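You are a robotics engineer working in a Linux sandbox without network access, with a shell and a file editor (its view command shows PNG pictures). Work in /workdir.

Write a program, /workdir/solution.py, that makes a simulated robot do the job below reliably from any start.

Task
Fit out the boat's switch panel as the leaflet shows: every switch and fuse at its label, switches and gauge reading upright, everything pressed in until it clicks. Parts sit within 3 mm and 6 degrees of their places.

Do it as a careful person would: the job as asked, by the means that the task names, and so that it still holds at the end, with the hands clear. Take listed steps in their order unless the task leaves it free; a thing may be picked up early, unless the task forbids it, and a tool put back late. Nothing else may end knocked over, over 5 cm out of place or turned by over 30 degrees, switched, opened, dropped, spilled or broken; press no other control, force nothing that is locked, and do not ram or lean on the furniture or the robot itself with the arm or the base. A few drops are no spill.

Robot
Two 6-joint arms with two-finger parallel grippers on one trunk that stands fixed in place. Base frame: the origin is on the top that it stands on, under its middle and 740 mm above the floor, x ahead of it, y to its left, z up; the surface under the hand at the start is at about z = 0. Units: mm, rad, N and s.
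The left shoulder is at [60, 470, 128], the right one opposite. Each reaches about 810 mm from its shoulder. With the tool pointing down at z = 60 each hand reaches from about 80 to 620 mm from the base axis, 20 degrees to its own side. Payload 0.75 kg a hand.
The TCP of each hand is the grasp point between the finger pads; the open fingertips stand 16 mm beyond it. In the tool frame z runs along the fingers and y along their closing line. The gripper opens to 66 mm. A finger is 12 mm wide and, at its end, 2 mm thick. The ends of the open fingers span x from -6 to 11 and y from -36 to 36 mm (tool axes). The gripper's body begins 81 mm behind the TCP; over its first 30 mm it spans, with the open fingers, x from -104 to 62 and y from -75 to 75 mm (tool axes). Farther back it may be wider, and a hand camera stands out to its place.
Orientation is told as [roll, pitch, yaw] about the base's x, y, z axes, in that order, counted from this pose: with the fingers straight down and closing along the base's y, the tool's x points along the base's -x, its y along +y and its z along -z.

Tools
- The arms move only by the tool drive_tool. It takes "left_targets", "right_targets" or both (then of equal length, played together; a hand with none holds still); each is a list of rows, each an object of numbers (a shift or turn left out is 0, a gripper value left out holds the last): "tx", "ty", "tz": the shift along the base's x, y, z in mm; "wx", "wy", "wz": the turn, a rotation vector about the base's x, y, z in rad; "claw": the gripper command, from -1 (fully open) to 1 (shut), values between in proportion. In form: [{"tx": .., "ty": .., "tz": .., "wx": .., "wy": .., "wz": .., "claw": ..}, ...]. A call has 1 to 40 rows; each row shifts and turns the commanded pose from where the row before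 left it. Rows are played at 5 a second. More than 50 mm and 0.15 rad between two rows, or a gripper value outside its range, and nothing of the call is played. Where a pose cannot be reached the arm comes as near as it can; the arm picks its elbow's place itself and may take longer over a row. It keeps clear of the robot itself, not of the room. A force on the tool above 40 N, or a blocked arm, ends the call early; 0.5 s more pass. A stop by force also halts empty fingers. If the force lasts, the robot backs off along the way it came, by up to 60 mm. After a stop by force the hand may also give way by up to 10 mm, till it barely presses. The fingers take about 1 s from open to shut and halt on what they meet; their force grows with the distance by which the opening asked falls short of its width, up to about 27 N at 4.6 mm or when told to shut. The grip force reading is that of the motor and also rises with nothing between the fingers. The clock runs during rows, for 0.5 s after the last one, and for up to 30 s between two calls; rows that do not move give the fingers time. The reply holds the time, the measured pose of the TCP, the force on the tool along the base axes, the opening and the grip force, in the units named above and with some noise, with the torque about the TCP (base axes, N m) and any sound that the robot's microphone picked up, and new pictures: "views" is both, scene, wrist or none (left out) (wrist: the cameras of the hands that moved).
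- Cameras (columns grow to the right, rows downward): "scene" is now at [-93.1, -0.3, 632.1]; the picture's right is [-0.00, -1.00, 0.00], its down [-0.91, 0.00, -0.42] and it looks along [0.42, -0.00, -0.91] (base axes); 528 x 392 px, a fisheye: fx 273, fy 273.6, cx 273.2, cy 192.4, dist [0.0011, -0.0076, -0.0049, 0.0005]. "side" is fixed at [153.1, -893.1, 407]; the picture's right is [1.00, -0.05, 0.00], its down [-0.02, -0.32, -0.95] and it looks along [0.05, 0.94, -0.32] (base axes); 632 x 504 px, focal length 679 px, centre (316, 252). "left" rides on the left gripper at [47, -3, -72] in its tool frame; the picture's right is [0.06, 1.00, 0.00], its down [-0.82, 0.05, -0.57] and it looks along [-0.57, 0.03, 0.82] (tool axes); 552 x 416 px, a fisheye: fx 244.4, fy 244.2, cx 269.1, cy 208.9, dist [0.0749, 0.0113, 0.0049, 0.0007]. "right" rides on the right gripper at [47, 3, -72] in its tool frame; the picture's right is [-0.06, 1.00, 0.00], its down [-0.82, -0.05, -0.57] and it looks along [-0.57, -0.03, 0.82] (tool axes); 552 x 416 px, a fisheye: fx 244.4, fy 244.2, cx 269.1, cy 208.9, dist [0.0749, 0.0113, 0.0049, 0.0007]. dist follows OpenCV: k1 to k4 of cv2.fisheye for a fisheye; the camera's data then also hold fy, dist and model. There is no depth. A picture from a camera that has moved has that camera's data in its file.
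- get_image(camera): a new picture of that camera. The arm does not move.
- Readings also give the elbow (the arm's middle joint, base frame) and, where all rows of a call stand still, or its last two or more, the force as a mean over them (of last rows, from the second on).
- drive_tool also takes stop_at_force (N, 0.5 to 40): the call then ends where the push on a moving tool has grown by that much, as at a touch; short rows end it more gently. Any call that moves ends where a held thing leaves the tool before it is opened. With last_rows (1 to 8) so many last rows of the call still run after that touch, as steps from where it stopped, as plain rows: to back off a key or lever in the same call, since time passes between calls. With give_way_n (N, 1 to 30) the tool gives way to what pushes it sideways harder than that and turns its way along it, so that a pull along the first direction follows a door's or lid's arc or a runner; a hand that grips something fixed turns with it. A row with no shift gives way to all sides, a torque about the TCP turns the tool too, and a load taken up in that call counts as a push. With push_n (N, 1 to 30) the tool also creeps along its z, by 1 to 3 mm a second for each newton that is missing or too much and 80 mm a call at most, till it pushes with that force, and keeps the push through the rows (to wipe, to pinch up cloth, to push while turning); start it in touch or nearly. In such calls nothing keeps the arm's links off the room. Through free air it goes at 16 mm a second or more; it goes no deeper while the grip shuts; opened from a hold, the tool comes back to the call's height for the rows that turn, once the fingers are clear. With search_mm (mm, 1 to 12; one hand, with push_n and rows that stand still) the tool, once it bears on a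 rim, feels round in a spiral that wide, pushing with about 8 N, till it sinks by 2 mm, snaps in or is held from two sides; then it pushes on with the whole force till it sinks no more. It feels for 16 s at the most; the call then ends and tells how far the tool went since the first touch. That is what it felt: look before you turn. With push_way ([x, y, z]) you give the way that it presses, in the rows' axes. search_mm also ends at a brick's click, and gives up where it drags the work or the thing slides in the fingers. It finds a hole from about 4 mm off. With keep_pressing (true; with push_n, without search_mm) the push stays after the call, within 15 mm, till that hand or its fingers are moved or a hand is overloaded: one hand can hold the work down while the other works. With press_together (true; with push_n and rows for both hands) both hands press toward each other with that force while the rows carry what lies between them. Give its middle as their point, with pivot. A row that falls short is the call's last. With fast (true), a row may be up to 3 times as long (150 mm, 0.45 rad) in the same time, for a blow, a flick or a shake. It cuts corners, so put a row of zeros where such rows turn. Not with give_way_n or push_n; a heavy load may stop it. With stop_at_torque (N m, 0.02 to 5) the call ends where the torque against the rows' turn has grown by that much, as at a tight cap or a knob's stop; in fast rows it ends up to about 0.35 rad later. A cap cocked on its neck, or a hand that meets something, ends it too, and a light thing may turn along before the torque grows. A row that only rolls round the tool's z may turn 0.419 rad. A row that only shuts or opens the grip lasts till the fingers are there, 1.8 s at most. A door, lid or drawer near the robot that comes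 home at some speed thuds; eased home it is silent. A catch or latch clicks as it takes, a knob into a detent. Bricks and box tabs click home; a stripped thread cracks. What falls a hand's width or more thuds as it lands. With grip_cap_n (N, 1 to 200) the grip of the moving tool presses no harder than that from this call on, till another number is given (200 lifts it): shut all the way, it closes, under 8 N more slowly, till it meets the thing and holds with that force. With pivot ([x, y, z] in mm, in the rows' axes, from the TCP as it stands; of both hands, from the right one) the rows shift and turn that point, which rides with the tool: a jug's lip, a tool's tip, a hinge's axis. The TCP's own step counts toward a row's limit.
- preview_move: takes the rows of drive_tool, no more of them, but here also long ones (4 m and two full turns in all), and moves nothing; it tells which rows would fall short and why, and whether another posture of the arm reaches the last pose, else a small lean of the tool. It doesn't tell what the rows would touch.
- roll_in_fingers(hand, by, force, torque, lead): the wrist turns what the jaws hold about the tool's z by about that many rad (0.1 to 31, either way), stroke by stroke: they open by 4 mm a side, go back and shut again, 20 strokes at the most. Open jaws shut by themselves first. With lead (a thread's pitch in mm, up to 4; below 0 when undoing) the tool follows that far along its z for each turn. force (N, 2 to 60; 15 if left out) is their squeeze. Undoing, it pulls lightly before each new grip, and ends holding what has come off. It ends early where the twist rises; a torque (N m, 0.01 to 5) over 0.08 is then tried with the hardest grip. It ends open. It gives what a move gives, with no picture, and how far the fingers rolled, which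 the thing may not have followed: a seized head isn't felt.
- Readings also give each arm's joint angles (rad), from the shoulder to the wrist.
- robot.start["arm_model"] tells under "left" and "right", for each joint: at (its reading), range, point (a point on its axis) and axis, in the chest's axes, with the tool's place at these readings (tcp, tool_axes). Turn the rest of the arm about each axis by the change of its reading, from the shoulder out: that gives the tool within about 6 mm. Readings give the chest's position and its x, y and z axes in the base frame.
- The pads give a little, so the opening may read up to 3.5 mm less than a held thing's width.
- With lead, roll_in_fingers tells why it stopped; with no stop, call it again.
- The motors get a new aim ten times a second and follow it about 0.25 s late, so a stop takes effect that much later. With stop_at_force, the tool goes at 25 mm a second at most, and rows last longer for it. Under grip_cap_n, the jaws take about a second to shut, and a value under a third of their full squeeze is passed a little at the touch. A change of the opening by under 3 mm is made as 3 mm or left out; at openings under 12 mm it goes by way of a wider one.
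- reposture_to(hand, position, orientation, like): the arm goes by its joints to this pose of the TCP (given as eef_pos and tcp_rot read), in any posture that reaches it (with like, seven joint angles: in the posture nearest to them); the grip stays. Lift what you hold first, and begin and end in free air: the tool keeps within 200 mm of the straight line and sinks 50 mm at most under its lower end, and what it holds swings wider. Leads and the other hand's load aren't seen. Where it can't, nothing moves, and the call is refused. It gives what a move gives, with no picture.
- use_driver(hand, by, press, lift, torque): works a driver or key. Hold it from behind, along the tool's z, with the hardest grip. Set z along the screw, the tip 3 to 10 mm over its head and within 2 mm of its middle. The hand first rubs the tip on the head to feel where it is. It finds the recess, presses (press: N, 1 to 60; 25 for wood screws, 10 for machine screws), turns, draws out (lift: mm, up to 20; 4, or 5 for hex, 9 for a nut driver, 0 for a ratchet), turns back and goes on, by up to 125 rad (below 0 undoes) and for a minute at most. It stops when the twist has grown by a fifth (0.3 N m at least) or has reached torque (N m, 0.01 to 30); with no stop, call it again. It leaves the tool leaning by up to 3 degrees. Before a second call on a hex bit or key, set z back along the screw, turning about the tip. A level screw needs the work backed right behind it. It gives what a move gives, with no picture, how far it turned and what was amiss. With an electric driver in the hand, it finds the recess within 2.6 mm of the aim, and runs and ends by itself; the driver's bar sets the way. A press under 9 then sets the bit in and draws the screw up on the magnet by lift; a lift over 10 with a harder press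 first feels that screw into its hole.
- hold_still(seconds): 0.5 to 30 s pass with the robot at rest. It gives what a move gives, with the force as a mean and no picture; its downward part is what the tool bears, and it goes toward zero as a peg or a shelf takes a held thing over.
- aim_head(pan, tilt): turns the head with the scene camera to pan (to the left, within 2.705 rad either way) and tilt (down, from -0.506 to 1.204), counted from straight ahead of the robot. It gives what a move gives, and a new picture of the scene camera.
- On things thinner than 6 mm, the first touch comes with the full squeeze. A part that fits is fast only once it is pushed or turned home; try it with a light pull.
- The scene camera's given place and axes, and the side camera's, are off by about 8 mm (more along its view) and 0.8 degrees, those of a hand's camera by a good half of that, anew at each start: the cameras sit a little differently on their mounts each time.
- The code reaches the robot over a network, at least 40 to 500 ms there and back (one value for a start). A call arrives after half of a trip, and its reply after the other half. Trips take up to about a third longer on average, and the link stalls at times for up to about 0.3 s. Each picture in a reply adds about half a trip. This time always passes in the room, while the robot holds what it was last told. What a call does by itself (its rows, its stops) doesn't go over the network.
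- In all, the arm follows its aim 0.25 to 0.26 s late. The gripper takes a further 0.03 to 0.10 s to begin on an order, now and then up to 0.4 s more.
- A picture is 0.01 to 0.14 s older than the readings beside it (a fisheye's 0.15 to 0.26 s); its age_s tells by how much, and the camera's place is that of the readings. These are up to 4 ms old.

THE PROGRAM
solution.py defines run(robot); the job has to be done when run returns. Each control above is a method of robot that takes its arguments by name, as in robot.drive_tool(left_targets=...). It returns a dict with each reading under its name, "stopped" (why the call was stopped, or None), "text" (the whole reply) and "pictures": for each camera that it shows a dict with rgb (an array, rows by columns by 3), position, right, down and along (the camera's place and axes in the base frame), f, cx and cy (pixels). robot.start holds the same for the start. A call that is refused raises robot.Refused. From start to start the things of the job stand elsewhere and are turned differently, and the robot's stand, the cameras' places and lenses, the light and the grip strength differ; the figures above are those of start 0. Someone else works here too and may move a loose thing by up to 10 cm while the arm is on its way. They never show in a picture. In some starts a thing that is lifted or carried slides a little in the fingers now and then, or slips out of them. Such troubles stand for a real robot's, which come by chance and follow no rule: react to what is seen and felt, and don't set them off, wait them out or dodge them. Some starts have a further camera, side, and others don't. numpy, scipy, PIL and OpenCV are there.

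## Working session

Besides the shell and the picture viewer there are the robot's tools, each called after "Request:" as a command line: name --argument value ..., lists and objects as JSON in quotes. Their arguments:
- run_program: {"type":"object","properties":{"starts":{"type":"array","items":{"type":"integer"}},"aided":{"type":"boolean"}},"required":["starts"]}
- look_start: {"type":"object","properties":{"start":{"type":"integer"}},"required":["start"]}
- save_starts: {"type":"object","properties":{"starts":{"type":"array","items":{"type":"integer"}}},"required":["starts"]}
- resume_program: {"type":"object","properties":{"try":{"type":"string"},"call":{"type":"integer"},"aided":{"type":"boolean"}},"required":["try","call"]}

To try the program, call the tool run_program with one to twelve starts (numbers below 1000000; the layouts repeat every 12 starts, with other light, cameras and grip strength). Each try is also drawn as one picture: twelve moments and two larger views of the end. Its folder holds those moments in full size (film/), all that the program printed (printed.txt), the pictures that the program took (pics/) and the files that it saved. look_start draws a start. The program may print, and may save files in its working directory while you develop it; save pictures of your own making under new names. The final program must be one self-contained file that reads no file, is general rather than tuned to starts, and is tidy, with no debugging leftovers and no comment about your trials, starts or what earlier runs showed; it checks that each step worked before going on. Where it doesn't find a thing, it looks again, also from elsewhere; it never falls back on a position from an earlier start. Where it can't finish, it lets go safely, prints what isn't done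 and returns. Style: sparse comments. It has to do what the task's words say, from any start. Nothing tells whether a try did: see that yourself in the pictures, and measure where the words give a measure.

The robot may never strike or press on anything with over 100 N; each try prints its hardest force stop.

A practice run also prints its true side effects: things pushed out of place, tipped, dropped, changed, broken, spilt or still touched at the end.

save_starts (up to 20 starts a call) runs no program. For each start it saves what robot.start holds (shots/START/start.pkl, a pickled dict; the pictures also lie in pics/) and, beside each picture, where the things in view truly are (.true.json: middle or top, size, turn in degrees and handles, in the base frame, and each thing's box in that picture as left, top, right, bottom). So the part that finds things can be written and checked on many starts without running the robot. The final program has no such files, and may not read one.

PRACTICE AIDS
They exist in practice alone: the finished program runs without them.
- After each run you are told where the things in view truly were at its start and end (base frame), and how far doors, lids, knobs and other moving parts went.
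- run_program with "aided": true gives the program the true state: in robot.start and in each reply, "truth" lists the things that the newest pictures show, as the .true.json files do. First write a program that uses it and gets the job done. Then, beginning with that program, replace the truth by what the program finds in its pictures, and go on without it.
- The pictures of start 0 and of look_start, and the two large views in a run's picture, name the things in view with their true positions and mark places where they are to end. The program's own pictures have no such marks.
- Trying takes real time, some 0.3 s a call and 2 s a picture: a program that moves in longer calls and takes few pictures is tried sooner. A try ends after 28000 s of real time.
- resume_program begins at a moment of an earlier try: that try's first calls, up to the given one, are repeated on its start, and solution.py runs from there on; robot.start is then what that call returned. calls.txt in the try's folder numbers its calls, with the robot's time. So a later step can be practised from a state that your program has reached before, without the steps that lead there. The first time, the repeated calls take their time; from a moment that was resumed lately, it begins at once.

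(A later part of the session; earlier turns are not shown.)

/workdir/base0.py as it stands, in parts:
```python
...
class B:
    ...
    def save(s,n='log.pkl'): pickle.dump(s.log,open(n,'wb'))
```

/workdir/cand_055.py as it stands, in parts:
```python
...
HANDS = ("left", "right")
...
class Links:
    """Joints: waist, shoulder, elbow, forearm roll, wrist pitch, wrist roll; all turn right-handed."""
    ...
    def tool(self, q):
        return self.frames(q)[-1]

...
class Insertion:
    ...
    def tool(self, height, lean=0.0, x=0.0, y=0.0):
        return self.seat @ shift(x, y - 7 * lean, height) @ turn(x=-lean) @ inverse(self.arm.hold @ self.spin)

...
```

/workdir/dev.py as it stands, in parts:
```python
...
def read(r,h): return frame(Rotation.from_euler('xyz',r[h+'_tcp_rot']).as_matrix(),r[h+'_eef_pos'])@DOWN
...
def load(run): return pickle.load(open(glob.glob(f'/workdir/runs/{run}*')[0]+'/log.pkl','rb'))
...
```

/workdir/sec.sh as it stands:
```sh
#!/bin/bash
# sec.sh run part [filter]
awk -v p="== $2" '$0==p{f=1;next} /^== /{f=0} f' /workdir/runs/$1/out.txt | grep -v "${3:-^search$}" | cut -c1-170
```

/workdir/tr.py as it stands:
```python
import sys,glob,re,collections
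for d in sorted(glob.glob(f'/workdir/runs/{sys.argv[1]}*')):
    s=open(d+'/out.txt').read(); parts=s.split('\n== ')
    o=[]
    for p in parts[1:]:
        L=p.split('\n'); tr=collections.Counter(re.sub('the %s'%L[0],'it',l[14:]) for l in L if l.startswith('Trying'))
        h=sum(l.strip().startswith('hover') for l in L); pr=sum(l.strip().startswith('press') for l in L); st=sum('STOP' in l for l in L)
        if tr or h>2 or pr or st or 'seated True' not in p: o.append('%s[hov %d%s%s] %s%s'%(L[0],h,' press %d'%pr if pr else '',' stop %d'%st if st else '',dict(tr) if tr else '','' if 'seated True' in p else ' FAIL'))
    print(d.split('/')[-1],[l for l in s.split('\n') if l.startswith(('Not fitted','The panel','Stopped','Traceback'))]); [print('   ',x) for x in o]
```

Request:
run_program --starts '[610,607,609]'

```text
start 610: the program ran to its end; ended at 956 s after 608 calls; force stops 0; side effects: none; picture: runs/056_start610/film.png
truly, at the start (base frame, mm): red rocker switch middle [69.0, 167.0, 18.0], turned -110.0 degrees; white rocker switch middle [175.0, 201.0, 18.0], turned -71.0 degrees; blue rocker switch middle [300.0, 231.0, 18.0], turned -90.0 degrees; green rocker switch middle [245.0, 152.0, 18.0], turned -60.0 degrees; yellow rocker switch middle [312.0, 129.0, 18.0], turned -121.0 degrees; orange fuse middle [143.0, -234.0, 17.0], turned -99.0 degrees; purple fuse middle [210.0, -244.0, 17.0], turned -99.0 degrees; red fuse middle [76.0, -223.0, 17.0], turned -99.0 degrees; yellow fuse middle [177.0, -239.0, 17.0], turned -99.0 degrees; blue fuse middle [109.0, -229.0, 17.0], turned -99.0 degrees; volt gauge middle [173.0, -336.0, 17.0], turned -75.0 degrees; power outlet middle [299.0, -260.0, 20.0], turned -114.0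 degrees; rubber dust cap middle [312.0, -347.0, 12.0], turned -104.0 degrees; switch panel leaflet middle [513.0, -105.0, 133.0], turned -79.0 degrees; fuse stand middle [143.0, -234.0, 7.0], turned -9.0 degrees
truly, at the end (base frame, mm): red rocker switch middle [225.0, 72.0, 46.0], turned -90.0 degrees; white rocker switch middle [225.0, 30.0, 46.0], turned -90.0 degrees; blue rocker switch middle [225.0, -12.0, 46.0], turned -90.0 degrees; green rocker switch middle [225.0, -54.0, 46.0], turned -90.0 degrees; yellow rocker switch middle [225.0, -96.0, 46.0], turned -90.0 degrees; orange fuse middle [183.0, 72.0, 59.0], turned -90.0 degrees; purple fuse middle [183.0, 30.0, 59.0], turned -90.0 degrees; red fuse middle [183.0, -12.0, 59.0], turned -91.0 degrees; yellow fuse middle [183.0, -54.0, 59.0], turned -90.0 degrees; blue fuse middle [183.0, -96.0, 59.0], turned -90.0 degrees; volt gauge middle [244.0, -148.0, 41.0], turned -91.0 degrees; power outlet middle [186.0, -148.0, 38.0], turned -87.0 degrees; rubber dust cap middle [186.0, -148.0, 61.0], turned 135.0 degrees; fuse stand middle [145.0, -234.0, 7.0], turned -9.0 degrees; switch panel leaflet middle [513.0, -105.0, 133.0], turned -79.0 degrees; motor rotor middle [235.0, -840.0, 50.0], turned -80.0 degrees

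start 607: the program ran to its end; ended at 915 s after 598 calls; force stops 0; side effects: none; picture: runs/056_start607/film.png
truly, at the start (base frame, mm): red rocker switch middle [43.0, 233.0, 18.0], turned -108.0 degrees; white rocker switch middle [134.0, 162.0, 18.0], turned -94.0 degrees; blue rocker switch middle [320.0, 93.0, 18.0], turned -101.0 degrees; green rocker switch middle [319.0, 40.0, 18.0], turned -55.0 degrees; yellow rocker switch middle [261.0, 218.0, 18.0], turned -79.0 degrees; orange fuse middle [210.0, -258.0, 17.0], turned -85.0 degrees; purple fuse middle [278.0, -252.0, 17.0], turned -85.0 degrees; red fuse middle [142.0, -263.0, 17.0], turned -85.0 degrees; yellow fuse middle [244.0, -255.0, 17.0], turned -85.0 degrees; blue fuse middle [176.0, -260.0, 17.0], turned -85.0 degrees; volt gauge middle [54.0, -236.0, 17.0], turned -112.0 degrees; power outlet middle [209.0, -327.0, 20.0], turned -84.0 degrees; rubber dust cap middle [275.0, -387.0, 12.0], turned -98.0 degrees; fuse stand middle [210.0, -258.0, 7.0], turned 5.0 degrees; switch panel leaflet middle [504.0, -170.0, 133.0], turned -103.0 degrees
truly, at the end (base frame, mm): red rocker switch middle [225.0, 72.0, 46.0], turned -90.0 degrees; white rocker switch middle [225.0, 30.0, 46.0], turned -91.0 degrees; blue rocker switch middle [225.0, -12.0, 46.0], turned -91.0 degrees; green rocker switch middle [225.0, -54.0, 46.0], turned -90.0 degrees; yellow rocker switch middle [225.0, -96.0, 46.0], turned -90.0 degrees; orange fuse middle [183.0, 72.0, 59.0], turned -90.0 degrees; purple fuse middle [183.0, 30.0, 59.0], turned -90.0 degrees; red fuse middle [183.0, -12.0, 59.0], turned -90.0 degrees; yellow fuse middle [183.0, -54.0, 59.0], turned -90.0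 degrees; blue fuse middle [183.0, -96.0, 59.0], turned -91.0 degrees; volt gauge middle [244.0, -148.0, 41.0], turned -91.0 degrees; power outlet middle [186.0, -148.0, 38.0], turned -178.0 degrees; rubber dust cap middle [186.0, -148.0, 61.0], turned -55.0 degrees; fuse stand middle [207.0, -258.0, 7.0], turned 5.0 degrees; switch panel leaflet middle [504.0, -170.0, 133.0], turned -103.0 degrees; motor rotor middle [235.0, -840.0, 50.0], turned -80.0 degrees

start 609: the program ran to its end; ended at 1013 s after 639 calls; force stops 0; side effects: none; picture: runs/056_start609/film.png
truly, at the start (base frame, mm): red rocker switch middle [190.0, -283.0, 18.0], turned 91.0 degrees; white rocker switch middle [305.0, -112.0, 18.0], turned 109.0 degrees; blue rocker switch middle [180.0, -233.0, 18.0], turned 122.0 degrees; green rocker switch middle [229.0, -107.0, 18.0], turned 103.0 degrees; yellow rocker switch middle [87.0, -226.0, 18.0], turned 63.0 degrees; orange fuse middle [174.0, 188.0, 17.0], turned 96.0 degrees; purple fuse middle [106.0, 181.0, 17.0], turned 96.0 degrees; red fuse middle [241.0, 195.0, 17.0], turned 96.0 degrees; yellow fuse middle [140.0, 185.0, 17.0], turned 96.0 degrees; blue fuse middle [208.0, 192.0, 17.0], turned 96.0 degrees; volt gauge middle [200.0, 267.0, 17.0], turned 64.0 degrees; power outlet middle [-5.0, 226.0, 20.0], turned 124.0 degrees; rubber dust cap middle [85.0, 267.0, 12.0], turned 70.0 degrees; fuse stand middle [174.0, 188.0, 7.0], turned -174.0 degrees
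truly, at the end (base frame, mm): red rocker switch middle [125.0, -122.0, 46.0], turned 90.0 degrees; white rocker switch middle [125.0, -80.0, 46.0], turned 90.0 degrees; blue rocker switch middle [125.0, -38.0, 46.0], turned 90.0 degrees; green rocker switch middle [125.0, 4.0, 46.0], turned 90.0 degrees; yellow rocker switch middle [125.0, 46.0, 46.0], turned 90.0 degrees; orange fuse middle [167.0, -122.0, 59.0], turned 90.0 degrees; purple fuse middle [167.0, -80.0, 59.0], turned 90.0 degrees; red fuse middle [167.0, -38.0, 59.0], turned 90.0 degrees; yellow fuse middle [167.0, 4.0, 59.0], turned 90.0 degrees; blue fuse middle [167.0, 46.0, 59.0], turned 90.0 degrees; volt gauge middle [106.0, 98.0, 41.0], turned 89.0 degrees; power outlet middle [164.0, 98.0, 38.0], turned -71.0 degrees; rubber dust cap middle [164.0, 98.0, 61.0], turned -170.0 degrees; fuse stand middle [173.0, 189.0, 7.0], turned -174.0 degrees; motor rotor middle [115.0, 790.0, 50.0], turned 100.0 degrees
```

```bash
cd /workdir && sed -n '308,345p' runs/055_start610/calls.txt | tr '\n' ';'; cat > solution.py <<'E'
def run(robot):
    print(robot.start["text"][:1500])
    print({k: v for k, v in robot.start.items() if k.startswith("right") or k in ("stopped", "heard")})
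    r = robot.drive_tool(right_targets=[{}] * 3)
    print(r["text"][:1500])
E
python3 tr.py 056; ./sec.sh 056_start610 "orange fuse"
```

```text
308 493.8 s drive_tool;309 493.9 s preview_move;310 498.7 s drive_tool;311 499.9 s drive_tool;312 501.4 s drive_tool;313 502.4 s drive_tool;314 503.4 s drive_tool;315 505.1 s drive_tool;316 506.5 s drive_tool;317 507.9 s drive_tool;318 509.3 s drive_tool;319 510.7 s drive_tool;320 512.1 s drive_tool;321 513.9 s drive_tool;322 515.1 s drive_tool;323 516.3 s drive_tool;324 517.5 s drive_tool;325 518.8 s drive_tool;326 520.0 s drive_tool;327 522.1 s drive_tool;328 524.6 s drive_tool;329 527.2 s drive_tool;330 528.2 s drive_tool;331 528.3 s preview_move;332 534.5 s drive_tool;333 535.6 s aim_head;334 536.6 s preview_move;335 542.8 s drive_tool;336 545.4 s drive_tool;337 546.6 s drive_tool;338 547.6 s drive_tool;339 548.6 s drive_tool;340 549.6 s drive_tool;341 550.6 s drive_tool;342 551.6 s drive_tool;343 552.7 s drive_tool;344 558.1 s drive_tool;345 559.5 s drive_tool;056_start607 ['The panel is fitted out.']
056_start609 ['The panel is fitted out.']
056_start610 ['The panel is fitted out.']
search blue fuse 0.85 orange fuse 0.85 yellow fuse 0.84 red fuse 0.66 purple fuse 0.60
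plan right 180 0.20 19.20 True True [185.3 71.5 49. ] 0
pre 0.82 [ 0.3 -0.1 -0. -0. -0. 8.2]
plan right 180 0.20 19.20 True True [185.3 71.5 49. ] 0
pre 0.89 [ 0.7 -0. 0. 0. 0. -4.1]
grip 3.90 [-0.9 0.3 0.1 0.2 -0.2 0.3]
hold firm q 0.53 like 0.51 merit 3.73 [-0. 0. 0. 0. -0. 0.]
panel q 0.89 sup 382 [-0.3 -0.6 -0.4 -0.2 0.1 0. ]
hold firm q 0.71 like 0.79 merit 5.07 [ 0.4 -0.1 -0.1 -0.1 -0.1 -0. ]
 hover [-0.6 0.1 10. 0.8 -0.3 0.2] -3
 dip [-0.3 -0.2 4.8 0.6 -0.7 0.2] 4
 push [ 0. 0. -4.] [-0.9 -0.1 3.3 0.3 -0.2 0.1] 13
 push [ 0 0 -6] [-0.8 -0.1 3.3 0.3 -0.2 0.1] 14
 push [ 0 0 -10] [-0.9 -0.2 3.1 0.4 -0.2 0.2] 18
 push [ 0 0 -14] [-0.6 -0.4 2.1 0.7 -0.3 0.4] 22
*** snap 508.20
 push [ 6. 0. -14.] [ 0.6 -0.1 -0.8 1.7 -1.1 1.1] 14
panel q 0.83 sup 365 [ 0.1 -0.2 -0.1 -0.1 0. -0.1]
sits q 0.78 rate 0.92 marks 0.00 [ 0.2 0. 0. -0.1 0.1 2.7]
seated True True
```

Request:
resume_program --try "055_start610" --call 332

```text
start 610: the program ran to its end; ended at 536 s after 1 calls; force stops 0; side effects: panel fuse0 is still touched; picture: runs/057_start610/film.png
truly, at the start (base frame, mm): red rocker switch middle [69.0, 167.0, 18.0], turned -110.0 degrees; white rocker switch middle [175.0, 201.0, 18.0], turned -71.0 degrees; blue rocker switch middle [300.0, 231.0, 18.0], turned -90.0 degrees; green rocker switch middle [245.0, 152.0, 18.0], turned -60.0 degrees; yellow rocker switch middle [312.0, 129.0, 18.0], turned -121.0 degrees; orange fuse middle [143.0, -234.0, 17.0], turned -99.0 degrees; purple fuse middle [210.0, -244.0, 17.0], turned -99.0 degrees; red fuse middle [76.0, -223.0, 17.0], turned -99.0 degrees; yellow fuse middle [177.0, -239.0, 17.0], turned -99.0 degrees; blue fuse middle [109.0, -229.0, 17.0], turned -99.0 degrees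; volt gauge middle [173.0, -336.0, 17.0], turned -75.0 degrees; power outlet middle [299.0, -260.0, 20.0], turned -114.0 degrees; rubber dust cap middle [312.0, -347.0, 12.0], turned -104.0 degrees; switch panel leaflet middle [513.0, -105.0, 133.0], turned -79.0 degrees; fuse stand middle [143.0, -234.0, 7.0], turned -9.0 degrees
truly, at the end (base frame, mm): red rocker switch middle [225.0, 72.0, 46.0], turned -90.0 degrees; white rocker switch middle [225.0, 30.0, 46.0], turned -90.0 degrees; blue rocker switch middle [225.0, -12.0, 46.0], turned -90.0 degrees; green rocker switch middle [225.0, -54.0, 46.0], turned -90.0 degrees; yellow rocker switch middle [225.0, -96.0, 46.0], turned -90.0 degrees; orange fuse middle [221.0, -407.0, 221.0], turned -163.0 degrees; purple fuse middle [210.0, -244.0, 17.0], turned -99.0 degrees; red fuse middle [76.0, -223.0, 17.0], turned -99.0 degrees; yellow fuse middle [177.0, -239.0, 17.0], turned -99.0 degrees; blue fuse middle [110.0, -228.0, 17.0], turned -99.0 degrees; volt gauge middle [173.0, -336.0, 17.0], turned -75.0 degrees; power outlet middle [299.0, -260.0, 20.0], turned -114.0 degrees; rubber dust cap middle [312.0, -347.0, 12.0], turned -104.0 degrees; fuse stand middle [143.0, -234.0, 7.0], turned -9.0 degrees; switch panel leaflet middle [513.0, -105.0, 133.0], turned -79.0 degrees
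time: 534.5
left_eef_pos: [246.5, 431.1, 200.6]
left_tcp_rot: [-0.013, 0.012, -0.368]
left_ft_force: [-0.1, 0.2, 0.0]
left_mean force: [0.25, -0.38, 0.06]
left_torque: [-0.01, -0.01, 0.01]
left_grip_width: 45.9
left_grip_force: 0.0
left_joint angles: [0.195, -0.552, 0.0, 2.171, 0.01, 1.538, -0.175]
left_elbow: [-43.9, 491.0, 415.0]
right_eef_pos: [229.5, -401.7, 235.5]
right_tcp_rot: [0.024, -0.136, 0.312]
right_ft_force: [5.6, 1.8, 5.6]
right_mean force: [5.39, 2.85, 4.3]
right_torque: [0.06, -0.13, 0.0]
right_grip_width: 3.9
right_grip_force: 26.0
right_joint angles: [0.363, -0.681, 0.0, 2.136, 0.017, 1.55, 0.049]
right_elbow: [-73.0, -521.0, 399.0]
right joints allow a turn about the tool's z of: [2.967, -2.967]
chest position: [-0.1, -0.0, 128.0]
chest axes: [[1.0, 0.0, 0.0], [0.0, 1.0, 0.0], [0.0, 0.0, 1.0]]
head pan, tilt: [0.002, 1.199]
{'stopped': None, 'right_eef_pos': [229.5, -401.7, 235.5], 'right_tcp_rot': [0.024, -0.136, 0.312], 'right_ft_force': [5.6, 1.8, 5.6], 'right_mean force': [5.39, 2.85, 4.3], 'right_torque': [0.06, -0.13, 0.0], 'right_grip_width': 3.9, 'right_grip_force': 26.0, 'right_joint angles': [0.363, -0.681, 0.0, 2.136, 0.017, 1.55, 0.049], 'right_elbow': [-73.0, -521.0, 399.0], "right joints allow a turn about the tool's z of": [2.967, -2.967]}
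time: 535.8
left_eef_pos: [246.5, 431.2, 200.6]
left_tcp_rot: [-0.013, 0.012, -0.368]
left_ft_force: [0.4, -0.6, 0.4]
left_mean force: [0.52, -0.09, -0.05]
left_torque: [-0.01, 0.0, -0.03]
left_grip_width: 45.9
left_grip_force: 0.1
left_joint angles: [0.195, -0.552, 0.0, 2.171, 0.01, 1.538, -0.175]
left_elbow: [-43.9, 491.0, 415.0]
right_eef_pos: [229.4, -401.7, 235.3]
right_tcp_rot: [0.024, -0.136, 0.312]
right_ft_force: [5.1, 2.1, 4.4]
right_mean force: [5.25, 2.52, 4.32]
right_torque: [0.05, -0.09, 0.01]
right_grip_width: 3.9
right_grip_force: 25.8
right_joint angles: [0.363, -0.681, 0.0, 2.136, 0.017, 1.55, 0.049]
right_elbow: [-73.0, -521.0, 399.0]
right joints allow a turn about the tool's z of: [2.967, -2.967]
chest position: [-0.1, -0.0, 128.0]
chest axes: [[1.0, 0.0, 0.0], [0.0, 1.0, 0.0], [0.0, 0.0, 1.0]]
head pan, tilt: [0.002, 1.199]
```

```bash
cd /workdir && cat > solution.py <<'E'
def run(robot):
    print(" | ".join(l for l in robot.start["text"].split("\n") if not l.startswith(("left", "chest", "head", "right_elbow", "right joints", "right_ft"))))
E
```

```text
(no output)
```

Request:
resume_program --try "055_start610" --call 326

```text
start 610: the program ran to its end; ended at 520 s after 0 calls; force stops 0; side effects: panel fuse0 is still touched; picture: runs/058_start610/film.png
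truly, at the start (base frame, mm): red rocker switch middle [69.0, 167.0, 18.0], turned -110.0 degrees; white rocker switch middle [175.0, 201.0, 18.0], turned -71.0 degrees; blue rocker switch middle [300.0, 231.0, 18.0], turned -90.0 degrees; green rocker switch middle [245.0, 152.0, 18.0], turned -60.0 degrees; yellow rocker switch middle [312.0, 129.0, 18.0], turned -121.0 degrees; orange fuse middle [143.0, -234.0, 17.0], turned -99.0 degrees; purple fuse middle [210.0, -244.0, 17.0], turned -99.0 degrees; red fuse middle [76.0, -223.0, 17.0], turned -99.0 degrees; yellow fuse middle [177.0, -239.0, 17.0], turned -99.0 degrees; blue fuse middle [109.0, -229.0, 17.0], turned -99.0 degrees; volt gauge middle [173.0, -336.0, 17.0], turned -75.0 degrees; power outlet middle [299.0, -260.0, 20.0], turned -114.0 degrees; rubber dust cap middle [312.0, -347.0, 12.0], turned -104.0 degrees; switch panel leaflet middle [513.0, -105.0, 133.0], turned -79.0 degrees; fuse stand middle [143.0, -234.0, 7.0], turned -9.0 degrees
truly, at the end (base frame, mm): red rocker switch middle [225.0, 72.0, 46.0], turned -90.0 degrees; white rocker switch middle [225.0, 30.0, 46.0], turned -90.0 degrees; blue rocker switch middle [225.0, -12.0, 46.0], turned -90.0 degrees; green rocker switch middle [225.0, -54.0, 46.0], turned -90.0 degrees; yellow rocker switch middle [225.0, -96.0, 46.0], turned -90.0 degrees; orange fuse middle [183.0, 71.0, 61.0], turned -90.0 degrees; purple fuse middle [210.0, -244.0, 17.0], turned -99.0 degrees; red fuse middle [76.0, -223.0, 17.0], turned -99.0 degrees; yellow fuse middle [177.0, -239.0, 17.0], turned -99.0 degrees; blue fuse middle [110.0, -228.0, 17.0], turned -99.0 degrees; volt gauge middle [173.0, -336.0, 17.0], turned -75.0 degrees; power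 outlet middle [299.0, -260.0, 20.0], turned -114.0 degrees; rubber dust cap middle [312.0, -347.0, 12.0], turned -104.0 degrees; fuse stand middle [143.0, -234.0, 7.0], turned -9.0 degrees; switch panel leaflet middle [513.0, -105.0, 133.0], turned -79.0 degrees
time: 520.0 | right_eef_pos: [183.0, 72.3, 84.1] | right_tcp_rot: [0.021, -0.207, 1.56] | right_mean force: [0.14, 6.63, 19.3] | right_torque: [-0.3, 0.13, -0.02] | right_grip_width: 3.9 | right_grip_force: 26.0 | right_joint angles: [1.323, 0.62, 0.0, 1.147, 0.075, 1.18, -0.262]
```

Request:
resume_program --try "055_start610" --call 329

```text
start 610: the program ran to its end; ended at 527 s after 0 calls; force stops 0; side effects: panel fuse0 is still touched; picture: runs/059_start610/film.png
truly, at the start (base frame, mm): red rocker switch middle [69.0, 167.0, 18.0], turned -110.0 degrees; white rocker switch middle [175.0, 201.0, 18.0], turned -71.0 degrees; blue rocker switch middle [300.0, 231.0, 18.0], turned -90.0 degrees; green rocker switch middle [245.0, 152.0, 18.0], turned -60.0 degrees; yellow rocker switch middle [312.0, 129.0, 18.0], turned -121.0 degrees; orange fuse middle [143.0, -234.0, 17.0], turned -99.0 degrees; purple fuse middle [210.0, -244.0, 17.0], turned -99.0 degrees; red fuse middle [76.0, -223.0, 17.0], turned -99.0 degrees; yellow fuse middle [177.0, -239.0, 17.0], turned -99.0 degrees; blue fuse middle [109.0, -229.0, 17.0], turned -99.0 degrees; volt gauge middle [173.0, -336.0, 17.0], turned -75.0 degrees; power outlet middle [299.0, -260.0, 20.0], turned -114.0 degrees; rubber dust cap middle [312.0, -347.0, 12.0], turned -104.0 degrees; switch panel leaflet middle [513.0, -105.0, 133.0], turned -79.0 degrees; fuse stand middle [143.0, -234.0, 7.0], turned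 -9.0 degrees
truly, at the end (base frame, mm): red rocker switch middle [225.0, 72.0, 46.0], turned -90.0 degrees; white rocker switch middle [225.0, 30.0, 46.0], turned -90.0 degrees; blue rocker switch middle [225.0, -12.0, 46.0], turned -90.0 degrees; green rocker switch middle [225.0, -54.0, 46.0], turned -90.0 degrees; yellow rocker switch middle [225.0, -96.0, 46.0], turned -90.0 degrees; orange fuse middle [167.0, 93.0, 121.0], turned -91.0 degrees; purple fuse middle [210.0, -244.0, 17.0], turned -99.0 degrees; red fuse middle [76.0, -223.0, 17.0], turned -99.0 degrees; yellow fuse middle [177.0, -239.0, 17.0], turned -99.0 degrees; blue fuse middle [110.0, -228.0, 17.0], turned -99.0 degrees; volt gauge middle [173.0, -336.0, 17.0], turned -75.0 degrees; power outlet middle [299.0, -260.0, 20.0], turned -114.0 degrees; rubber dust cap middle [312.0, -347.0, 12.0], turned -104.0 degrees; fuse stand middle [143.0, -234.0, 7.0], turned -9.0 degrees; switch panel leaflet middle [513.0, -105.0, 133.0], turned -79.0 degrees
time: 527.2 | right_eef_pos: [168.1, 97.8, 141.6] | right_tcp_rot: [0.016, -0.34, 1.574] | right_torque: [0.29, -0.02, 0.0] | right_grip_width: 3.9 | right_grip_force: 25.8 | right_joint angles: [1.353, 0.579, 0.0, 1.047, 0.096, 1.189, -0.246]
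```

Request:
resume_program --try "055_start610" --call 327

```text
start 610: the program ran to its end; ended at 522 s after 0 calls; force stops 0; side effects: panel fuse0 is still touched; picture: runs/060_start610/film.png
truly, at the start (base frame, mm): red rocker switch middle [69.0, 167.0, 18.0], turned -110.0 degrees; white rocker switch middle [175.0, 201.0, 18.0], turned -71.0 degrees; blue rocker switch middle [300.0, 231.0, 18.0], turned -90.0 degrees; green rocker switch middle [245.0, 152.0, 18.0], turned -60.0 degrees; yellow rocker switch middle [312.0, 129.0, 18.0], turned -121.0 degrees; orange fuse middle [143.0, -234.0, 17.0], turned -99.0 degrees; purple fuse middle [210.0, -244.0, 17.0], turned -99.0 degrees; red fuse middle [76.0, -223.0, 17.0], turned -99.0 degrees; yellow fuse middle [177.0, -239.0, 17.0], turned -99.0 degrees; blue fuse middle [109.0, -229.0, 17.0], turned -99.0 degrees; volt gauge middle [173.0, -336.0, 17.0], turned -75.0 degrees; power outlet middle [299.0, -260.0, 20.0], turned -114.0 degrees; rubber dust cap middle [312.0, -347.0, 12.0], turned -104.0 degrees; switch panel leaflet middle [513.0, -105.0, 133.0], turned -79.0 degrees; fuse stand middle [143.0, -234.0, 7.0], turned -9.0 degrees
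truly, at the end (base frame, mm): red rocker switch middle [225.0, 72.0, 46.0], turned -90.0 degrees; white rocker switch middle [225.0, 30.0, 46.0], turned -90.0 degrees; blue rocker switch middle [225.0, -12.0, 46.0], turned -90.0 degrees; green rocker switch middle [225.0, -54.0, 46.0], turned -90.0 degrees; yellow rocker switch middle [225.0, -96.0, 46.0], turned -90.0 degrees; orange fuse middle [183.0, 71.0, 61.0], turned -90.0 degrees; purple fuse middle [210.0, -244.0, 17.0], turned -99.0 degrees; red fuse middle [76.0, -223.0, 17.0], turned -99.0 degrees; yellow fuse middle [177.0, -239.0, 17.0], turned -99.0 degrees; blue fuse middle [110.0, -228.0, 17.0], turned -99.0 degrees; volt gauge middle [173.0, -336.0, 17.0], turned -75.0 degrees; power outlet middle [299.0, -260.0, 20.0], turned -114.0 degrees; rubber dust cap middle [312.0, -347.0, 12.0], turned -104.0 degrees; fuse stand middle [143.0, -234.0, 7.0], turned -9.0 degrees; switch panel leaflet middle [513.0, -105.0, 133.0], turned -79.0 degrees
time: 522.1 | right_eef_pos: [182.6, 72.3, 83.9] | right_tcp_rot: [0.0, -0.204, 1.574] | right_mean force: [2.33, 30.45, 16.66] | right_torque: [0.02, 0.16, -0.03] | right_grip_width: 3.9 | right_grip_force: 26.0 | right_joint angles: [1.332, 0.618, 0.0, 1.148, 0.052, 1.178, -0.258]
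```

Request:
resume_program --try "055_start610" --call 328

```text
start 610: the program ran to its end; ended at 525 s after 0 calls; force stops 0; side effects: panel fuse0 is still touched; picture: runs/061_start610/film.png
truly, at the start (base frame, mm): red rocker switch middle [69.0, 167.0, 18.0], turned -110.0 degrees; white rocker switch middle [175.0, 201.0, 18.0], turned -71.0 degrees; blue rocker switch middle [300.0, 231.0, 18.0], turned -90.0 degrees; green rocker switch middle [245.0, 152.0, 18.0], turned -60.0 degrees; yellow rocker switch middle [312.0, 129.0, 18.0], turned -121.0 degrees; orange fuse middle [143.0, -234.0, 17.0], turned -99.0 degrees; purple fuse middle [210.0, -244.0, 17.0], turned -99.0 degrees; red fuse middle [76.0, -223.0, 17.0], turned -99.0 degrees; yellow fuse middle [177.0, -239.0, 17.0], turned -99.0 degrees; blue fuse middle [109.0, -229.0, 17.0], turned -99.0 degrees; volt gauge middle [173.0, -336.0, 17.0], turned -75.0 degrees; power outlet middle [299.0, -260.0, 20.0], turned -114.0 degrees; rubber dust cap middle [312.0, -347.0, 12.0], turned -104.0 degrees; switch panel leaflet middle [513.0, -105.0, 133.0], turned -79.0 degrees; fuse stand middle [143.0, -234.0, 7.0], turned -9.0 degrees
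truly, at the end (base frame, mm): red rocker switch middle [225.0, 72.0, 46.0], turned -90.0 degrees; white rocker switch middle [225.0, 30.0, 46.0], turned -90.0 degrees; blue rocker switch middle [225.0, -12.0, 46.0], turned -90.0 degrees; green rocker switch middle [225.0, -54.0, 46.0], turned -90.0 degrees; yellow rocker switch middle [225.0, -96.0, 46.0], turned -90.0 degrees; orange fuse middle [154.0, 90.0, 73.0], turned -89.0 degrees; purple fuse middle [210.0, -244.0, 17.0], turned -99.0 degrees; red fuse middle [76.0, -223.0, 17.0], turned -99.0 degrees; yellow fuse middle [177.0, -239.0, 17.0], turned -99.0 degrees; blue fuse middle [110.0, -228.0, 17.0], turned -99.0 degrees; volt gauge middle [173.0, -336.0, 17.0], turned -75.0 degrees; power outlet middle [299.0, -260.0, 20.0], turned -114.0 degrees; rubber dust cap middle [312.0, -347.0, 12.0], turned -104.0 degrees; fuse stand middle [143.0, -234.0, 7.0], turned -9.0 degrees; switch panel leaflet middle [513.0, -105.0, 133.0], turned -79.0 degrees
time: 524.6 | right_eef_pos: [154.0, 96.6, 93.8] | right_tcp_rot: [0.035, -0.302, 1.581] | right_mean force: [-2.55, -17.14, -0.69] | right_torque: [-0.26, -0.02, 0.05] | right_grip_width: 3.9 | right_grip_force: 26.0 | right_joint angles: [1.374, 0.618, 0.0, 1.133, 0.108, 1.105, -0.25]
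```

```bash
cd /workdir && cat > solution.py <<'E'
def show(r):
    print(" | ".join(l for l in r["text"].split("\n") if not l.startswith(("left", "chest", "head", "right_elbow", "right joints", "right_grip", "right_joint"))), r["stopped"])
def run(robot):
    show(robot.start)
    for i in range(3):
        show(robot.drive_tool(right_targets=[{}] * 2))
    for i in range(5):
        show(robot.drive_tool(right_targets=[{"ty": 1.5}, {}]))
E
python3 - <<'E'
import pickle,numpy as np
np.set_printoptions(precision=3,suppress=True,linewidth=200)
T=pickle.load(open('runs/056_start610/trace.pkl','rb'))
for t in T:
    if 498<t['time']<515: print(round(t['time'],1),t['hand'],t['by'][-3:],t['aim'],t['q'],t['force'],t['pose'][:3,3])
print(T[0].keys())
E
```

```text
499.3 right ['aim', 'trim', 'step'] [ 1.323  0.596  1.117  0.075  1.196 -0.259] [ 1.323  0.614  1.128  0.072  1.2   -0.256] [-3.1 -9.6 -3.3] [185.337  74.501  88.517]
500.7 right ['run', 'enter', 'dip'] [ 1.324  0.628  1.113  0.073  1.198 -0.255] [ 1.323  0.623  1.128  0.073  1.199 -0.256] [ -3.9 -16.1   4. ] [185.123  74.46   83.391]
502.5 right ['enter', 'push', 'bear'] [ 1.318  0.623  1.145  0.083  1.184 -0.261] [ 1.32   0.62   1.14   0.082  1.182 -0.26 ] [ 2.93 12.11 12.67] [185.374  74.746  81.844]
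503.8 right ['run', 'push', 'bear'] [ 1.318  0.629  1.151  0.08   1.182 -0.262] [ 1.32   0.619  1.141  0.082  1.182 -0.26 ] [ 1.96  8.33 13.95] [185.374  74.647  81.845]
505.0 right ['run', 'push', 'bear'] [ 1.319  0.637  1.157  0.074  1.186 -0.262] [ 1.321  0.62   1.141  0.08   1.181 -0.26 ] [ 1.75 10.8  18.35] [185.272  74.752  81.655]
506.2 right ['run', 'push', 'bear'] [ 1.319  0.646  1.162  0.067  1.189 -0.262] [ 1.323  0.62   1.143  0.075  1.179 -0.261] [ 1.52  9.96 22.25] [184.872  74.566  80.687]
508.2 right ['run', 'push', 'bear'] [ 1.301  0.648  1.171  0.033  1.222 -0.262] [ 1.33   0.625  1.142  0.054  1.183 -0.262] [-0.41 15.36 14.11] [184.598  73.709  77.712]
509.2 right ['run', 'let_go', 'relax'] [ 1.331  0.607  1.128  0.055  1.181 -0.261] [ 1.331  0.625  1.142  0.051  1.184 -0.254] [-1.4 -8.6 -3. ] [184.603  73.617  77.928]
511.0 right ['fit', 'run', 'let_go'] [ 1.331  0.607  1.128  0.055  1.181 -0.261] [ 1.333  0.625  1.14   0.05   1.185 -0.254] [-1.77 -7.53 -1.94] [183.801  74.125  78.432]
513.0 right ['let_go', 'go', 'follow'] [ 1.331  0.57   1.055  0.053  1.265 -0.255] [ 1.332  0.608  1.067  0.052  1.271 -0.253] [ 0.48  2.29 -6.51] [184.31   75.604 109.145]
dict_keys(['time', 'hand', 'by', 'aim', 'q', 'lags', 'force', 'opening', 'pose', 'stopped'])
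```

Request:
resume_program --try "055_start610" --call 327

```text
start 610: the program ran to its end; ended at 531 s after 8 calls; force stops 0; side effects: panel fuse0 is still touched; picture: runs/062_start610/film.png
truly, at the start (base frame, mm): red rocker switch middle [69.0, 167.0, 18.0], turned -110.0 degrees; white rocker switch middle [175.0, 201.0, 18.0], turned -71.0 degrees; blue rocker switch middle [300.0, 231.0, 18.0], turned -90.0 degrees; green rocker switch middle [245.0, 152.0, 18.0], turned -60.0 degrees; yellow rocker switch middle [312.0, 129.0, 18.0], turned -121.0 degrees; orange fuse middle [143.0, -234.0, 17.0], turned -99.0 degrees; purple fuse middle [210.0, -244.0, 17.0], turned -99.0 degrees; red fuse middle [76.0, -223.0, 17.0], turned -99.0 degrees; yellow fuse middle [177.0, -239.0, 17.0], turned -99.0 degrees; blue fuse middle [109.0, -229.0, 17.0], turned -99.0 degrees; volt gauge middle [173.0, -336.0, 17.0], turned -75.0 degrees; power outlet middle [299.0, -260.0, 20.0], turned -114.0 degrees; rubber dust cap middle [312.0, -347.0, 12.0], turned -104.0 degrees; switch panel leaflet middle [513.0, -105.0, 133.0], turned -79.0 degrees; fuse stand middle [143.0, -234.0, 7.0], turned -9.0 degrees
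truly, at the end (base frame, mm): red rocker switch middle [225.0, 72.0, 46.0], turned -90.0 degrees; white rocker switch middle [225.0, 30.0, 46.0], turned -90.0 degrees; blue rocker switch middle [225.0, -12.0, 46.0], turned -90.0 degrees; green rocker switch middle [225.0, -54.0, 46.0], turned -90.0 degrees; yellow rocker switch middle [225.0, -96.0, 46.0], turned -90.0 degrees; orange fuse middle [183.0, 72.0, 61.0], turned -89.0 degrees; purple fuse middle [210.0, -244.0, 17.0], turned -99.0 degrees; red fuse middle [76.0, -223.0, 17.0], turned -99.0 degrees; yellow fuse middle [177.0, -239.0, 17.0], turned -99.0 degrees; blue fuse middle [110.0, -228.0, 17.0], turned -99.0 degrees; volt gauge middle [173.0, -336.0, 17.0], turned -75.0 degrees; power outlet middle [299.0, -260.0, 20.0], turned -114.0 degrees; rubber dust cap middle [312.0, -347.0, 12.0], turned -104.0 degrees; fuse stand middle [143.0, -234.0, 7.0], turned -9.0 degrees; switch panel leaflet middle [513.0, -105.0, 133.0], turned -79.0 degrees
time: 522.1 | right_eef_pos: [182.6, 72.3, 83.9] | right_tcp_rot: [0.0, -0.204, 1.574] | right_ft_force: [3.6, 34.4, 18.6] | right_mean force: [2.33, 30.45, 16.66] | right_torque: [0.02, 0.16, -0.03] None
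time: 523.6 | right_eef_pos: [182.6, 72.2, 84.1] | right_tcp_rot: [0.0, -0.204, 1.574] | right_ft_force: [0.6, 2.4, 2.0] | right_mean force: [0.52, 2.38, 1.97] | right_torque: [-0.17, 0.15, 0.0] None
time: 524.6 | right_eef_pos: [182.6, 72.2, 84.1] | right_tcp_rot: [0.0, -0.204, 1.574] | right_ft_force: [-0.2, 2.4, 1.4] | right_mean force: [0.84, 2.76, 1.37] | right_torque: [-0.16, 0.12, -0.02] None
time: 525.8 | right_eef_pos: [182.6, 72.2, 84.1] | right_tcp_rot: [0.0, -0.204, 1.574] | right_ft_force: [0.7, 2.8, 2.1] | right_mean force: [0.85, 2.33, 1.48] | right_torque: [-0.16, 0.14, 0.01] None
time: 526.8 | right_eef_pos: [182.6, 72.2, 84.1] | right_tcp_rot: [0.0, -0.204, 1.574] | right_ft_force: [-4.7, -17.2, -3.8] | right_torque: [0.33, 0.05, -0.01] None
time: 527.8 | right_eef_pos: [182.6, 72.3, 84.1] | right_tcp_rot: [0.0, -0.2, 1.574] | right_ft_force: [-4.1, -19.6, -3.5] | right_torque: [0.23, 0.09, -0.04] None
time: 528.8 | right_eef_pos: [182.6, 72.5, 84.1] | right_tcp_rot: [0.002, -0.195, 1.573] | right_ft_force: [-6.2, -24.2, -1.9] | right_torque: [0.14, 0.07, 0.0] None
time: 529.8 | right_eef_pos: [182.6, 72.7, 84.1] | right_tcp_rot: [0.004, -0.188, 1.572] | right_ft_force: [-5.5, -26.3, -1.9] | right_torque: [0.07, 0.02, -0.01] None
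time: 530.8 | right_eef_pos: [182.6, 72.8, 84.1] | right_tcp_rot: [0.003, -0.185, 1.571] | right_ft_force: [-6.8, -29.9, -0.6] | right_torque: [-0.02, 0.06, -0.08] None
```

```bash
cd /workdir && python3 - <<'E'
import pickle,numpy as np,glob,collections
np.set_printoptions(precision=1,suppress=True,linewidth=200)
rows=[]
n=0
for f in sorted(glob.glob('runs/0[45]*/trace.pkl')):
    try: T=pickle.load(open(f,'rb'))
    except Exception: continue
    n+=1
    last={}
    for i,t in enumerate(T):
        F=np.linalg.norm(t['force'])
        nxt=next((u for u in T[i+1:i+3] if u['hand']==t['hand']),None)
        rows.append((F,f[5:-10],round(t['time']),tuple(t['by'][-3:]),t['force'],t['stopped'],None if nxt is None else (nxt['by'][-2:],nxt['force'],round(nxt['time']-t['time'],1))))
rows.sort(key=lambda r:-r[0])
print(n,len(rows),[ (th,sum(r[0]>th for r in rows)) for th in (25,28,30,32,34,36,38)])
for r in rows[:30]: print('%.1f'%r[0],*r[1:])
E
```

```text
35 12635 [(25, np.int64(59)), (28, np.int64(21)), (30, np.int64(11)), (32, np.int64(9)), (34, np.int64(5)), (36, np.int64(2)), (38, np.int64(1))]
39.1 052_start513 1337 ('aim', 'settle', 'step') [-3.8 10.1 37.6] None (['settle', 'step'], array([0.3, 0.5, 0.8]), 1.7)
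37.5 045_start6 387 ('go', 'follow', 'follow') [ -7.8 -14.4  33.7] None (['settle', 'step'], array([-1.6,  0.1, -0.9]), 1.8)
35.8 052_start513 1335 ('go', 'follow', 'follow') [-5.3  8.5 34.4] None (['settle', 'step'], array([-3.8, 10.1, 37.6]), 1.6)
35.4 052_start513 1330 ('aim', 'settle', 'step') [ 0.4  6.4 34.8] None (['settle', 'step'], array([1.1, 0.8, 1.3]), 1.8)
34.5 046_start9 236 ('run', 'push', 'bear') [ -3.5 -22.6  25.8] None (['push', 'bear'], array([  0.1, -26.9,  17.8]), 2.2)
33.9 040_start328 388 ('run', 'push', 'bear') [  6.2 -26.3  20.5] None (['let_go', 'relax'], array([  2.9, -10. ,  -0.5]), 1.2)
33.1 056_start609 419 ('run', 'push', 'bear') [ 1.6 21.  25.6] None (['let_go', 'relax'], array([ 2.4, 19.2,  2.5]), 1.1)
32.3 046_start9 238 ('run', 'push', 'bear') [  0.1 -26.9  17.8] None (['push', 'bear'], array([ 1.7,  6.4, 31.1]), 2.3)
32.1 047_start10 342 ('run', 'push', 'bear') [ 1.7 25.6 19.4] None (['let_go', 'relax'], array([ -2.8, -13.1,  -3.9]), 1.3)
31.8 046_start9 240 ('run', 'push', 'bear') [ 1.7  6.4 31.1] None (['let_go', 'relax'], array([ 0.8, -0.8, -0.7]), 1.3)
31.2 052_start513 1326 ('aim', 'settle', 'step') [ 1.9 -1.5 31.1] None (['settle', 'step'], array([ 1. ,  8.1, 27.7]), 1.6)
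29.2 046_start9 225 ('run', 'push', 'bear') [  3.1 -19.   21.9] None (['push', 'bear'], array([ -1.2, -15. ,  12.8]), 2.3)
29.1 047_start0 358 ('run', 'push', 'bear') [ -0.4 -16.1  24.3] None (['push', 'bear'], array([-2.2,  9.5, 10.9]), 2.2)
29.0 045_start3 1 ('__init__', '__init__', 'sync') [ 15.3 -22.7   9.6] None None
29.0 054_start3 1 ('__init__', '__init__', 'sync') [ 15.3 -22.7   9.6] None None
28.9 045_start6 390 ('fit', 'set_down', 'dip') [ -9.  -14.2  23.5] None (['let_go', 'relax'], array([-1.1, -1.4,  2.5]), 1.1)
28.9 052_start513 1328 ('aim', 'settle', 'step') [ 1.   8.1 27.7] None (['settle', 'step'], array([ 0.4,  6.4, 34.8]), 1.6)
28.8 056_start609 2 ('__init__', '__init__', 'sync') [15.7 22.2  9.4] None None
28.5 040_start328 542 ('run', 'push', 'bear') [  1.2 -12.4  25.7] None (['push', 'bear'], array([-0. , 17.4, 14.9]), 1.9)
28.5 040_start332 454 ('run', 'push', 'bear') [  3.5 -15.7  23.5] None (['push', 'bear'], array([  1.9, -10.9,  22.7]), 1.3)
28.1 040_start328 1 ('__init__', '__init__', 'sync') [ 15.7 -22.2   7. ] None None
27.9 056_start607 404 ('run', 'push', 'bear') [  2.1 -16.4  22.5] None (['let_go', 'relax'], array([-3.9, 10.9, -7.2]), 1.1)
27.9 040_start318 671 ('run', 'push', 'bear') [ 1.8  8.8 26.4] None (['push', 'bear'], array([  0.5, -13.4,  12.2]), 2.1)
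27.7 045_start8 1 ('__init__', '__init__', 'sync') [ 14.5 -22.1   8.4] None None
27.6 040_start328 600 ('run', 'push', 'bear') [ -1.1 -19.6  19.4] None (['let_go', 'relax'], array([ 2.5, 10.4,  2.1]), 1.0)
27.4 056_start610 1 ('__init__', '__init__', 'sync') [ 11.6 -23.5   8.1] None None
27.4 040_start332 1 ('__init__', '__init__', 'sync') [ 14.6 -21.6   8.4] None None
27.4 046_start9 2 ('__init__', '__init__', 'sync') [10.8 23.5  9. ] None None
27.3 047_start0 1 ('__init__', '__init__', 'sync') [ 12.1 -23.1   8.1] None None
27.2 056_start607 549 ('run', 'push', 'bear') [ 1.4 -9.3 25.5] None (['push', 'bear'], array([ 1.3, 13.7, 11.2]), 1.9)
```

```bash
cd /workdir && cat off.py | head -40; python3 - <<'E'
import pickle,numpy as np,glob
from PIL import Image,ImageDraw
np.set_printoptions(precision=1,suppress=True,linewidth=200)
exec(open('cand_055.py').read())
st=pickle.load(open('shots/0/start.pkl','rb'))
L={h:Links(st,h) for h in HANDS}
rows=[]
for f in sorted(glob.glob('runs/0[45]*/trace.pkl')):
    try: T=pickle.load(open(f,'rb'))
    except Exception: continue
    for t in T:
        if t['by'][-1]=='follow' and t['aim'] is not None:
            l=L[t['hand']]
            d=np.linalg.norm((l.tool(t['aim']-t['lags'].mean(0))-l.tool(t['q']))[:3,3])
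            rows.append((d,f[5:-10],round(t['time']),t['by'][-4:],t['force']))
rows.sort(key=lambda r:-r[0])
print(len(rows),[(th,sum(r[0]>th for r in rows)) for th in (8,10,12,15,20,25)])
for r in rows[:25]: print('%.1f'%r[0],*r[1:])
E
ls runs/055_start607/pics | grep png | tail -24 | tr '\n' ' '; echo;  ls runs/055_start609/pics | grep png | tail -30 | tr '\n' ' '
```

```text
import glob,pickle,sys,time
import numpy as np
np.set_printoptions(precision=2,suppress=True,linewidth=200)
def log(*a): pass
def keep(*a): pass
for f in sorted(glob.glob('/workdir/src/[a-j]_*.py')): exec(compile(open(f).read(),f,'exec'))
class Fake:
    class Refused(Exception): pass
    def __init__(s,n=0): s.start=pickle.load(open(f'/workdir/shots/{n}/start.pkl','rb'))
    def reposture_to(s,**k): raise s.Refused
    def preview_move(s,**k): return {'text':'every row is in reach'}
def world(entry,n=0):
    job=Job(Fake(n)); room=job.room
    for a in job.arms: a.angles=a.links.joints(a.home); a.aim=a.home
    room.panel,room.leaflet,room.stand.pose=entry['panel'],entry['leaflet'],entry['stand']
    for p in room.parts: p.pose=entry['poses'][p.name]
    return job
4965 [(8, np.int64(616)), (10, np.int64(272)), (12, np.int64(157)), (15, np.int64(102)), (20, np.int64(72)), (25, np.int64(68))]
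623.5 053_start513 587 ['fit', 'set_down', 'travel', 'follow'] [6.8 3.3 5.3]
378.3 045_start3 692 ['take', 'travel', 'follow', 'follow'] [-4.8 -5.2 -3.2]
329.7 040_start213 12 ['run', 'prepare', 'go', 'follow'] [-2.  -1.2 -0.9]
320.8 054_start3 386 ['take', 'travel', 'follow', 'follow'] [ 6.1 -5.6  1.7]
236.7 054_start10 308 ['take', 'travel', 'follow', 'follow'] [-6.9  5.4 -2.3]
227.8 045_start3 278 ['take', 'travel', 'follow', 'follow'] [-4.8  7.8 -2.8]
169.3 045_start1 640 ['take', 'travel', 'follow', 'follow'] [-1.7 -9.1 -1.7]
164.9 040_start332 946 ['fit', 'run', 'travel', 'follow'] [ 0.5  0.6 -1. ]
134.9 054_start3 370 ['take', 'travel', 'follow', 'follow'] [-1.1  8.1 -1.8]
133.8 045_start1 659 ['park', 'travel', 'follow', 'follow'] [5.1 6.2 1. ]
121.2 040_start332 112 ['fit', 'take', 'travel', 'follow'] [-0.4  0.5  3. ]
118.9 045_start8 159 ['take', 'travel', 'follow', 'follow'] [ 0.5 -0.3  5.3]
114.3 045_start1 464 ['set_down', 'travel', 'follow', 'follow'] [-2.8 -9.3  0.2]
111.6 049_start513 397 ['fit', 'run', 'travel', 'follow'] [ 0.2 -1.2 -0.8]
110.7 045_start8 106 ['take', 'travel', 'follow', 'follow'] [0.8 0.  4.9]
109.3 040_start318 368 ['fit', 'run', 'travel', 'follow'] [ -4.7 -12.9  -4. ]
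108.6 045_start3 738 ['set_down', 'travel', 'follow', 'follow'] [ 5.9  5.6 -0.3]
100.4 045_start1 757 ['take', 'travel', 'follow', 'follow'] [-7.   0.7 -5.4]
100.2 046_start2 2355 ['run', 'travel', 'follow', 'follow'] [ -0.3 -12.2  -2.9]
98.9 045_start8 924 ['take', 'travel', 'follow', 'follow'] [2.7 5.8 2.4]
98.2 040_start332 1047 ['fit', 'take', 'travel', 'follow'] [3.1 5.8 1.7]
88.8 054_start6 1300 ['run', 'travel', 'follow', 'follow'] [-1.5  7.1 -0.5]
83.6 054_start10 218 ['set_down', 'travel', 'follow', 'follow'] [ 2.9 10.5 -1.7]
68.9 045_start6 789 ['take', 'travel', 'follow', 'follow'] [ 6.9 -5.   2.6]
68.8 045_start8 752 ['take', 'travel', 'follow', 'follow'] [-1.   0.4  5.1]
524_right.png 529_right.png 534_right.png 539_right.png 560_right.png 565_right.png 570_right.png 572_right.png 580_right.png 589_right.png 593_right.png 600_right.png 605_scene.png 611_right.png 618_right.png 624_right.png 634_right.png 670_right.png 684_right.png 690_right.png 699_right.png 701_right.png 706_right.png 727_right.png 
466_left.png 482_left.png 487_left.png 494_left.png 503_left.png 509_left.png 524_left.png 529_left.png 535_left.png 539_left.png 544_left.png 567_left.png 571_left.png 581_left.png 584_scene.png 589_left.png 596_left.png 602_left.png 607_left.png 652_left.png 657_left.png 664_left.png 670_left.png 675_left.png 707_left.png 712_left.png 720_left.png 724_left.png 733_left.png 762_left.png 
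```

```bash
cd /workdir && python3 - <<'E'
import pickle,numpy as np,glob
from PIL import Image,ImageDraw
np.set_printoptions(precision=1,suppress=True,linewidth=200)
exec(open('cand_055.py').read())
st=pickle.load(open('shots/0/start.pkl','rb'))
L={h:Links(st,h) for h in HANDS}
rows=[]
for f in sorted(glob.glob('runs/0[45]*/trace.pkl')):
    try: T=pickle.load(open(f,'rb'))
    except Exception: continue
    for t,u in zip(T,T[1:]):
        if t['by'][-1]=='follow' and t['aim'] is not None and not (u['aim'] is not None and np.allclose(u['aim'],t['aim']) and u['by']==t['by']):
            l=L[t['hand']]
            d=np.linalg.norm((l.tool(t['aim']-t['lags'].mean(0))-l.tool(t['q']))[:3,3])
            rows.append((d,f[5:-10],round(t['time']),t['by'][-4:],t['force']))
rows.sort(key=lambda r:-r[0])
print(len(rows),[(th,int(sum(r[0]>th for r in rows))) for th in (8,10,12,15,20,25)])
for r in rows[:16]: print('%.1f'%r[0],*r[1:])
fs=['055_start607/pics/%s_right.png'%k for k in (589,593,600,'624',634,670)]+['055_start609/pics/%s_left.png'%k for k in (539,544,567,571,581,607)]
im=Image.new('RGB',(3*552,4*300))
for i,f in enumerate(fs):
    p=Image.open('runs/'+f).crop((0,0,552,300)); ImageDraw.Draw(p).text((5,5),f,fill='yellow'); im.paste(p,(i%3*552,i//3*300))
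im.save('v/a.png')
E
```

```text
4737 [(8, 532), (10, 191), (12, 79), (15, 28), (20, 7), (25, 5)]
329.7 040_start213 12 ['run', 'prepare', 'go', 'follow'] [-2.  -1.2 -0.9]
164.9 040_start332 946 ['fit', 'run', 'travel', 'follow'] [ 0.5  0.6 -1. ]
111.6 049_start513 397 ['fit', 'run', 'travel', 'follow'] [ 0.2 -1.2 -0.8]
41.6 045_start6 387 ['set_down', 'go', 'follow', 'follow'] [ -7.8 -14.4  33.7]
25.2 052_start513 1335 ['aim', 'go', 'follow', 'follow'] [-5.3  8.5 34.4]
23.3 052_start513 1388 ['withdraw', 'go', 'follow', 'follow'] [ 0.9 -0.1 -8. ]
23.3 052_start513 1420 ['withdraw', 'go', 'follow', 'follow'] [ 1.7 -0.2 -6.8]
19.9 052_start513 1323 ['aim', 'go', 'follow', 'follow'] [-0.6  5.7 24.6]
19.0 053_start513 597 ['fit', 'set_down', 'go', 'follow'] [1.2 4.7 4.3]
17.5 046_start2 3110 ['park', 'travel', 'follow', 'follow'] [8.1 1.7 2.9]
17.1 046_start2 2866 ['travel', 'travel', 'follow', 'follow'] [6.3 1.4 3. ]
16.9 046_start2 2049 ['travel', 'travel', 'follow', 'follow'] [6.8 1.2 3. ]
16.9 046_start2 2796 ['travel', 'travel', 'follow', 'follow'] [7.2 1.4 2.8]
16.3 046_start2 2751 ['travel', 'travel', 'follow', 'follow'] [7.5 1.5 3.2]
16.2 046_start2 1728 ['travel', 'travel', 'follow', 'follow'] [7.8 1.6 3.2]
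16.2 053_start513 596 ['fit', 'set_down', 'travel', 'follow'] [1.5 3.8 4.8]
```

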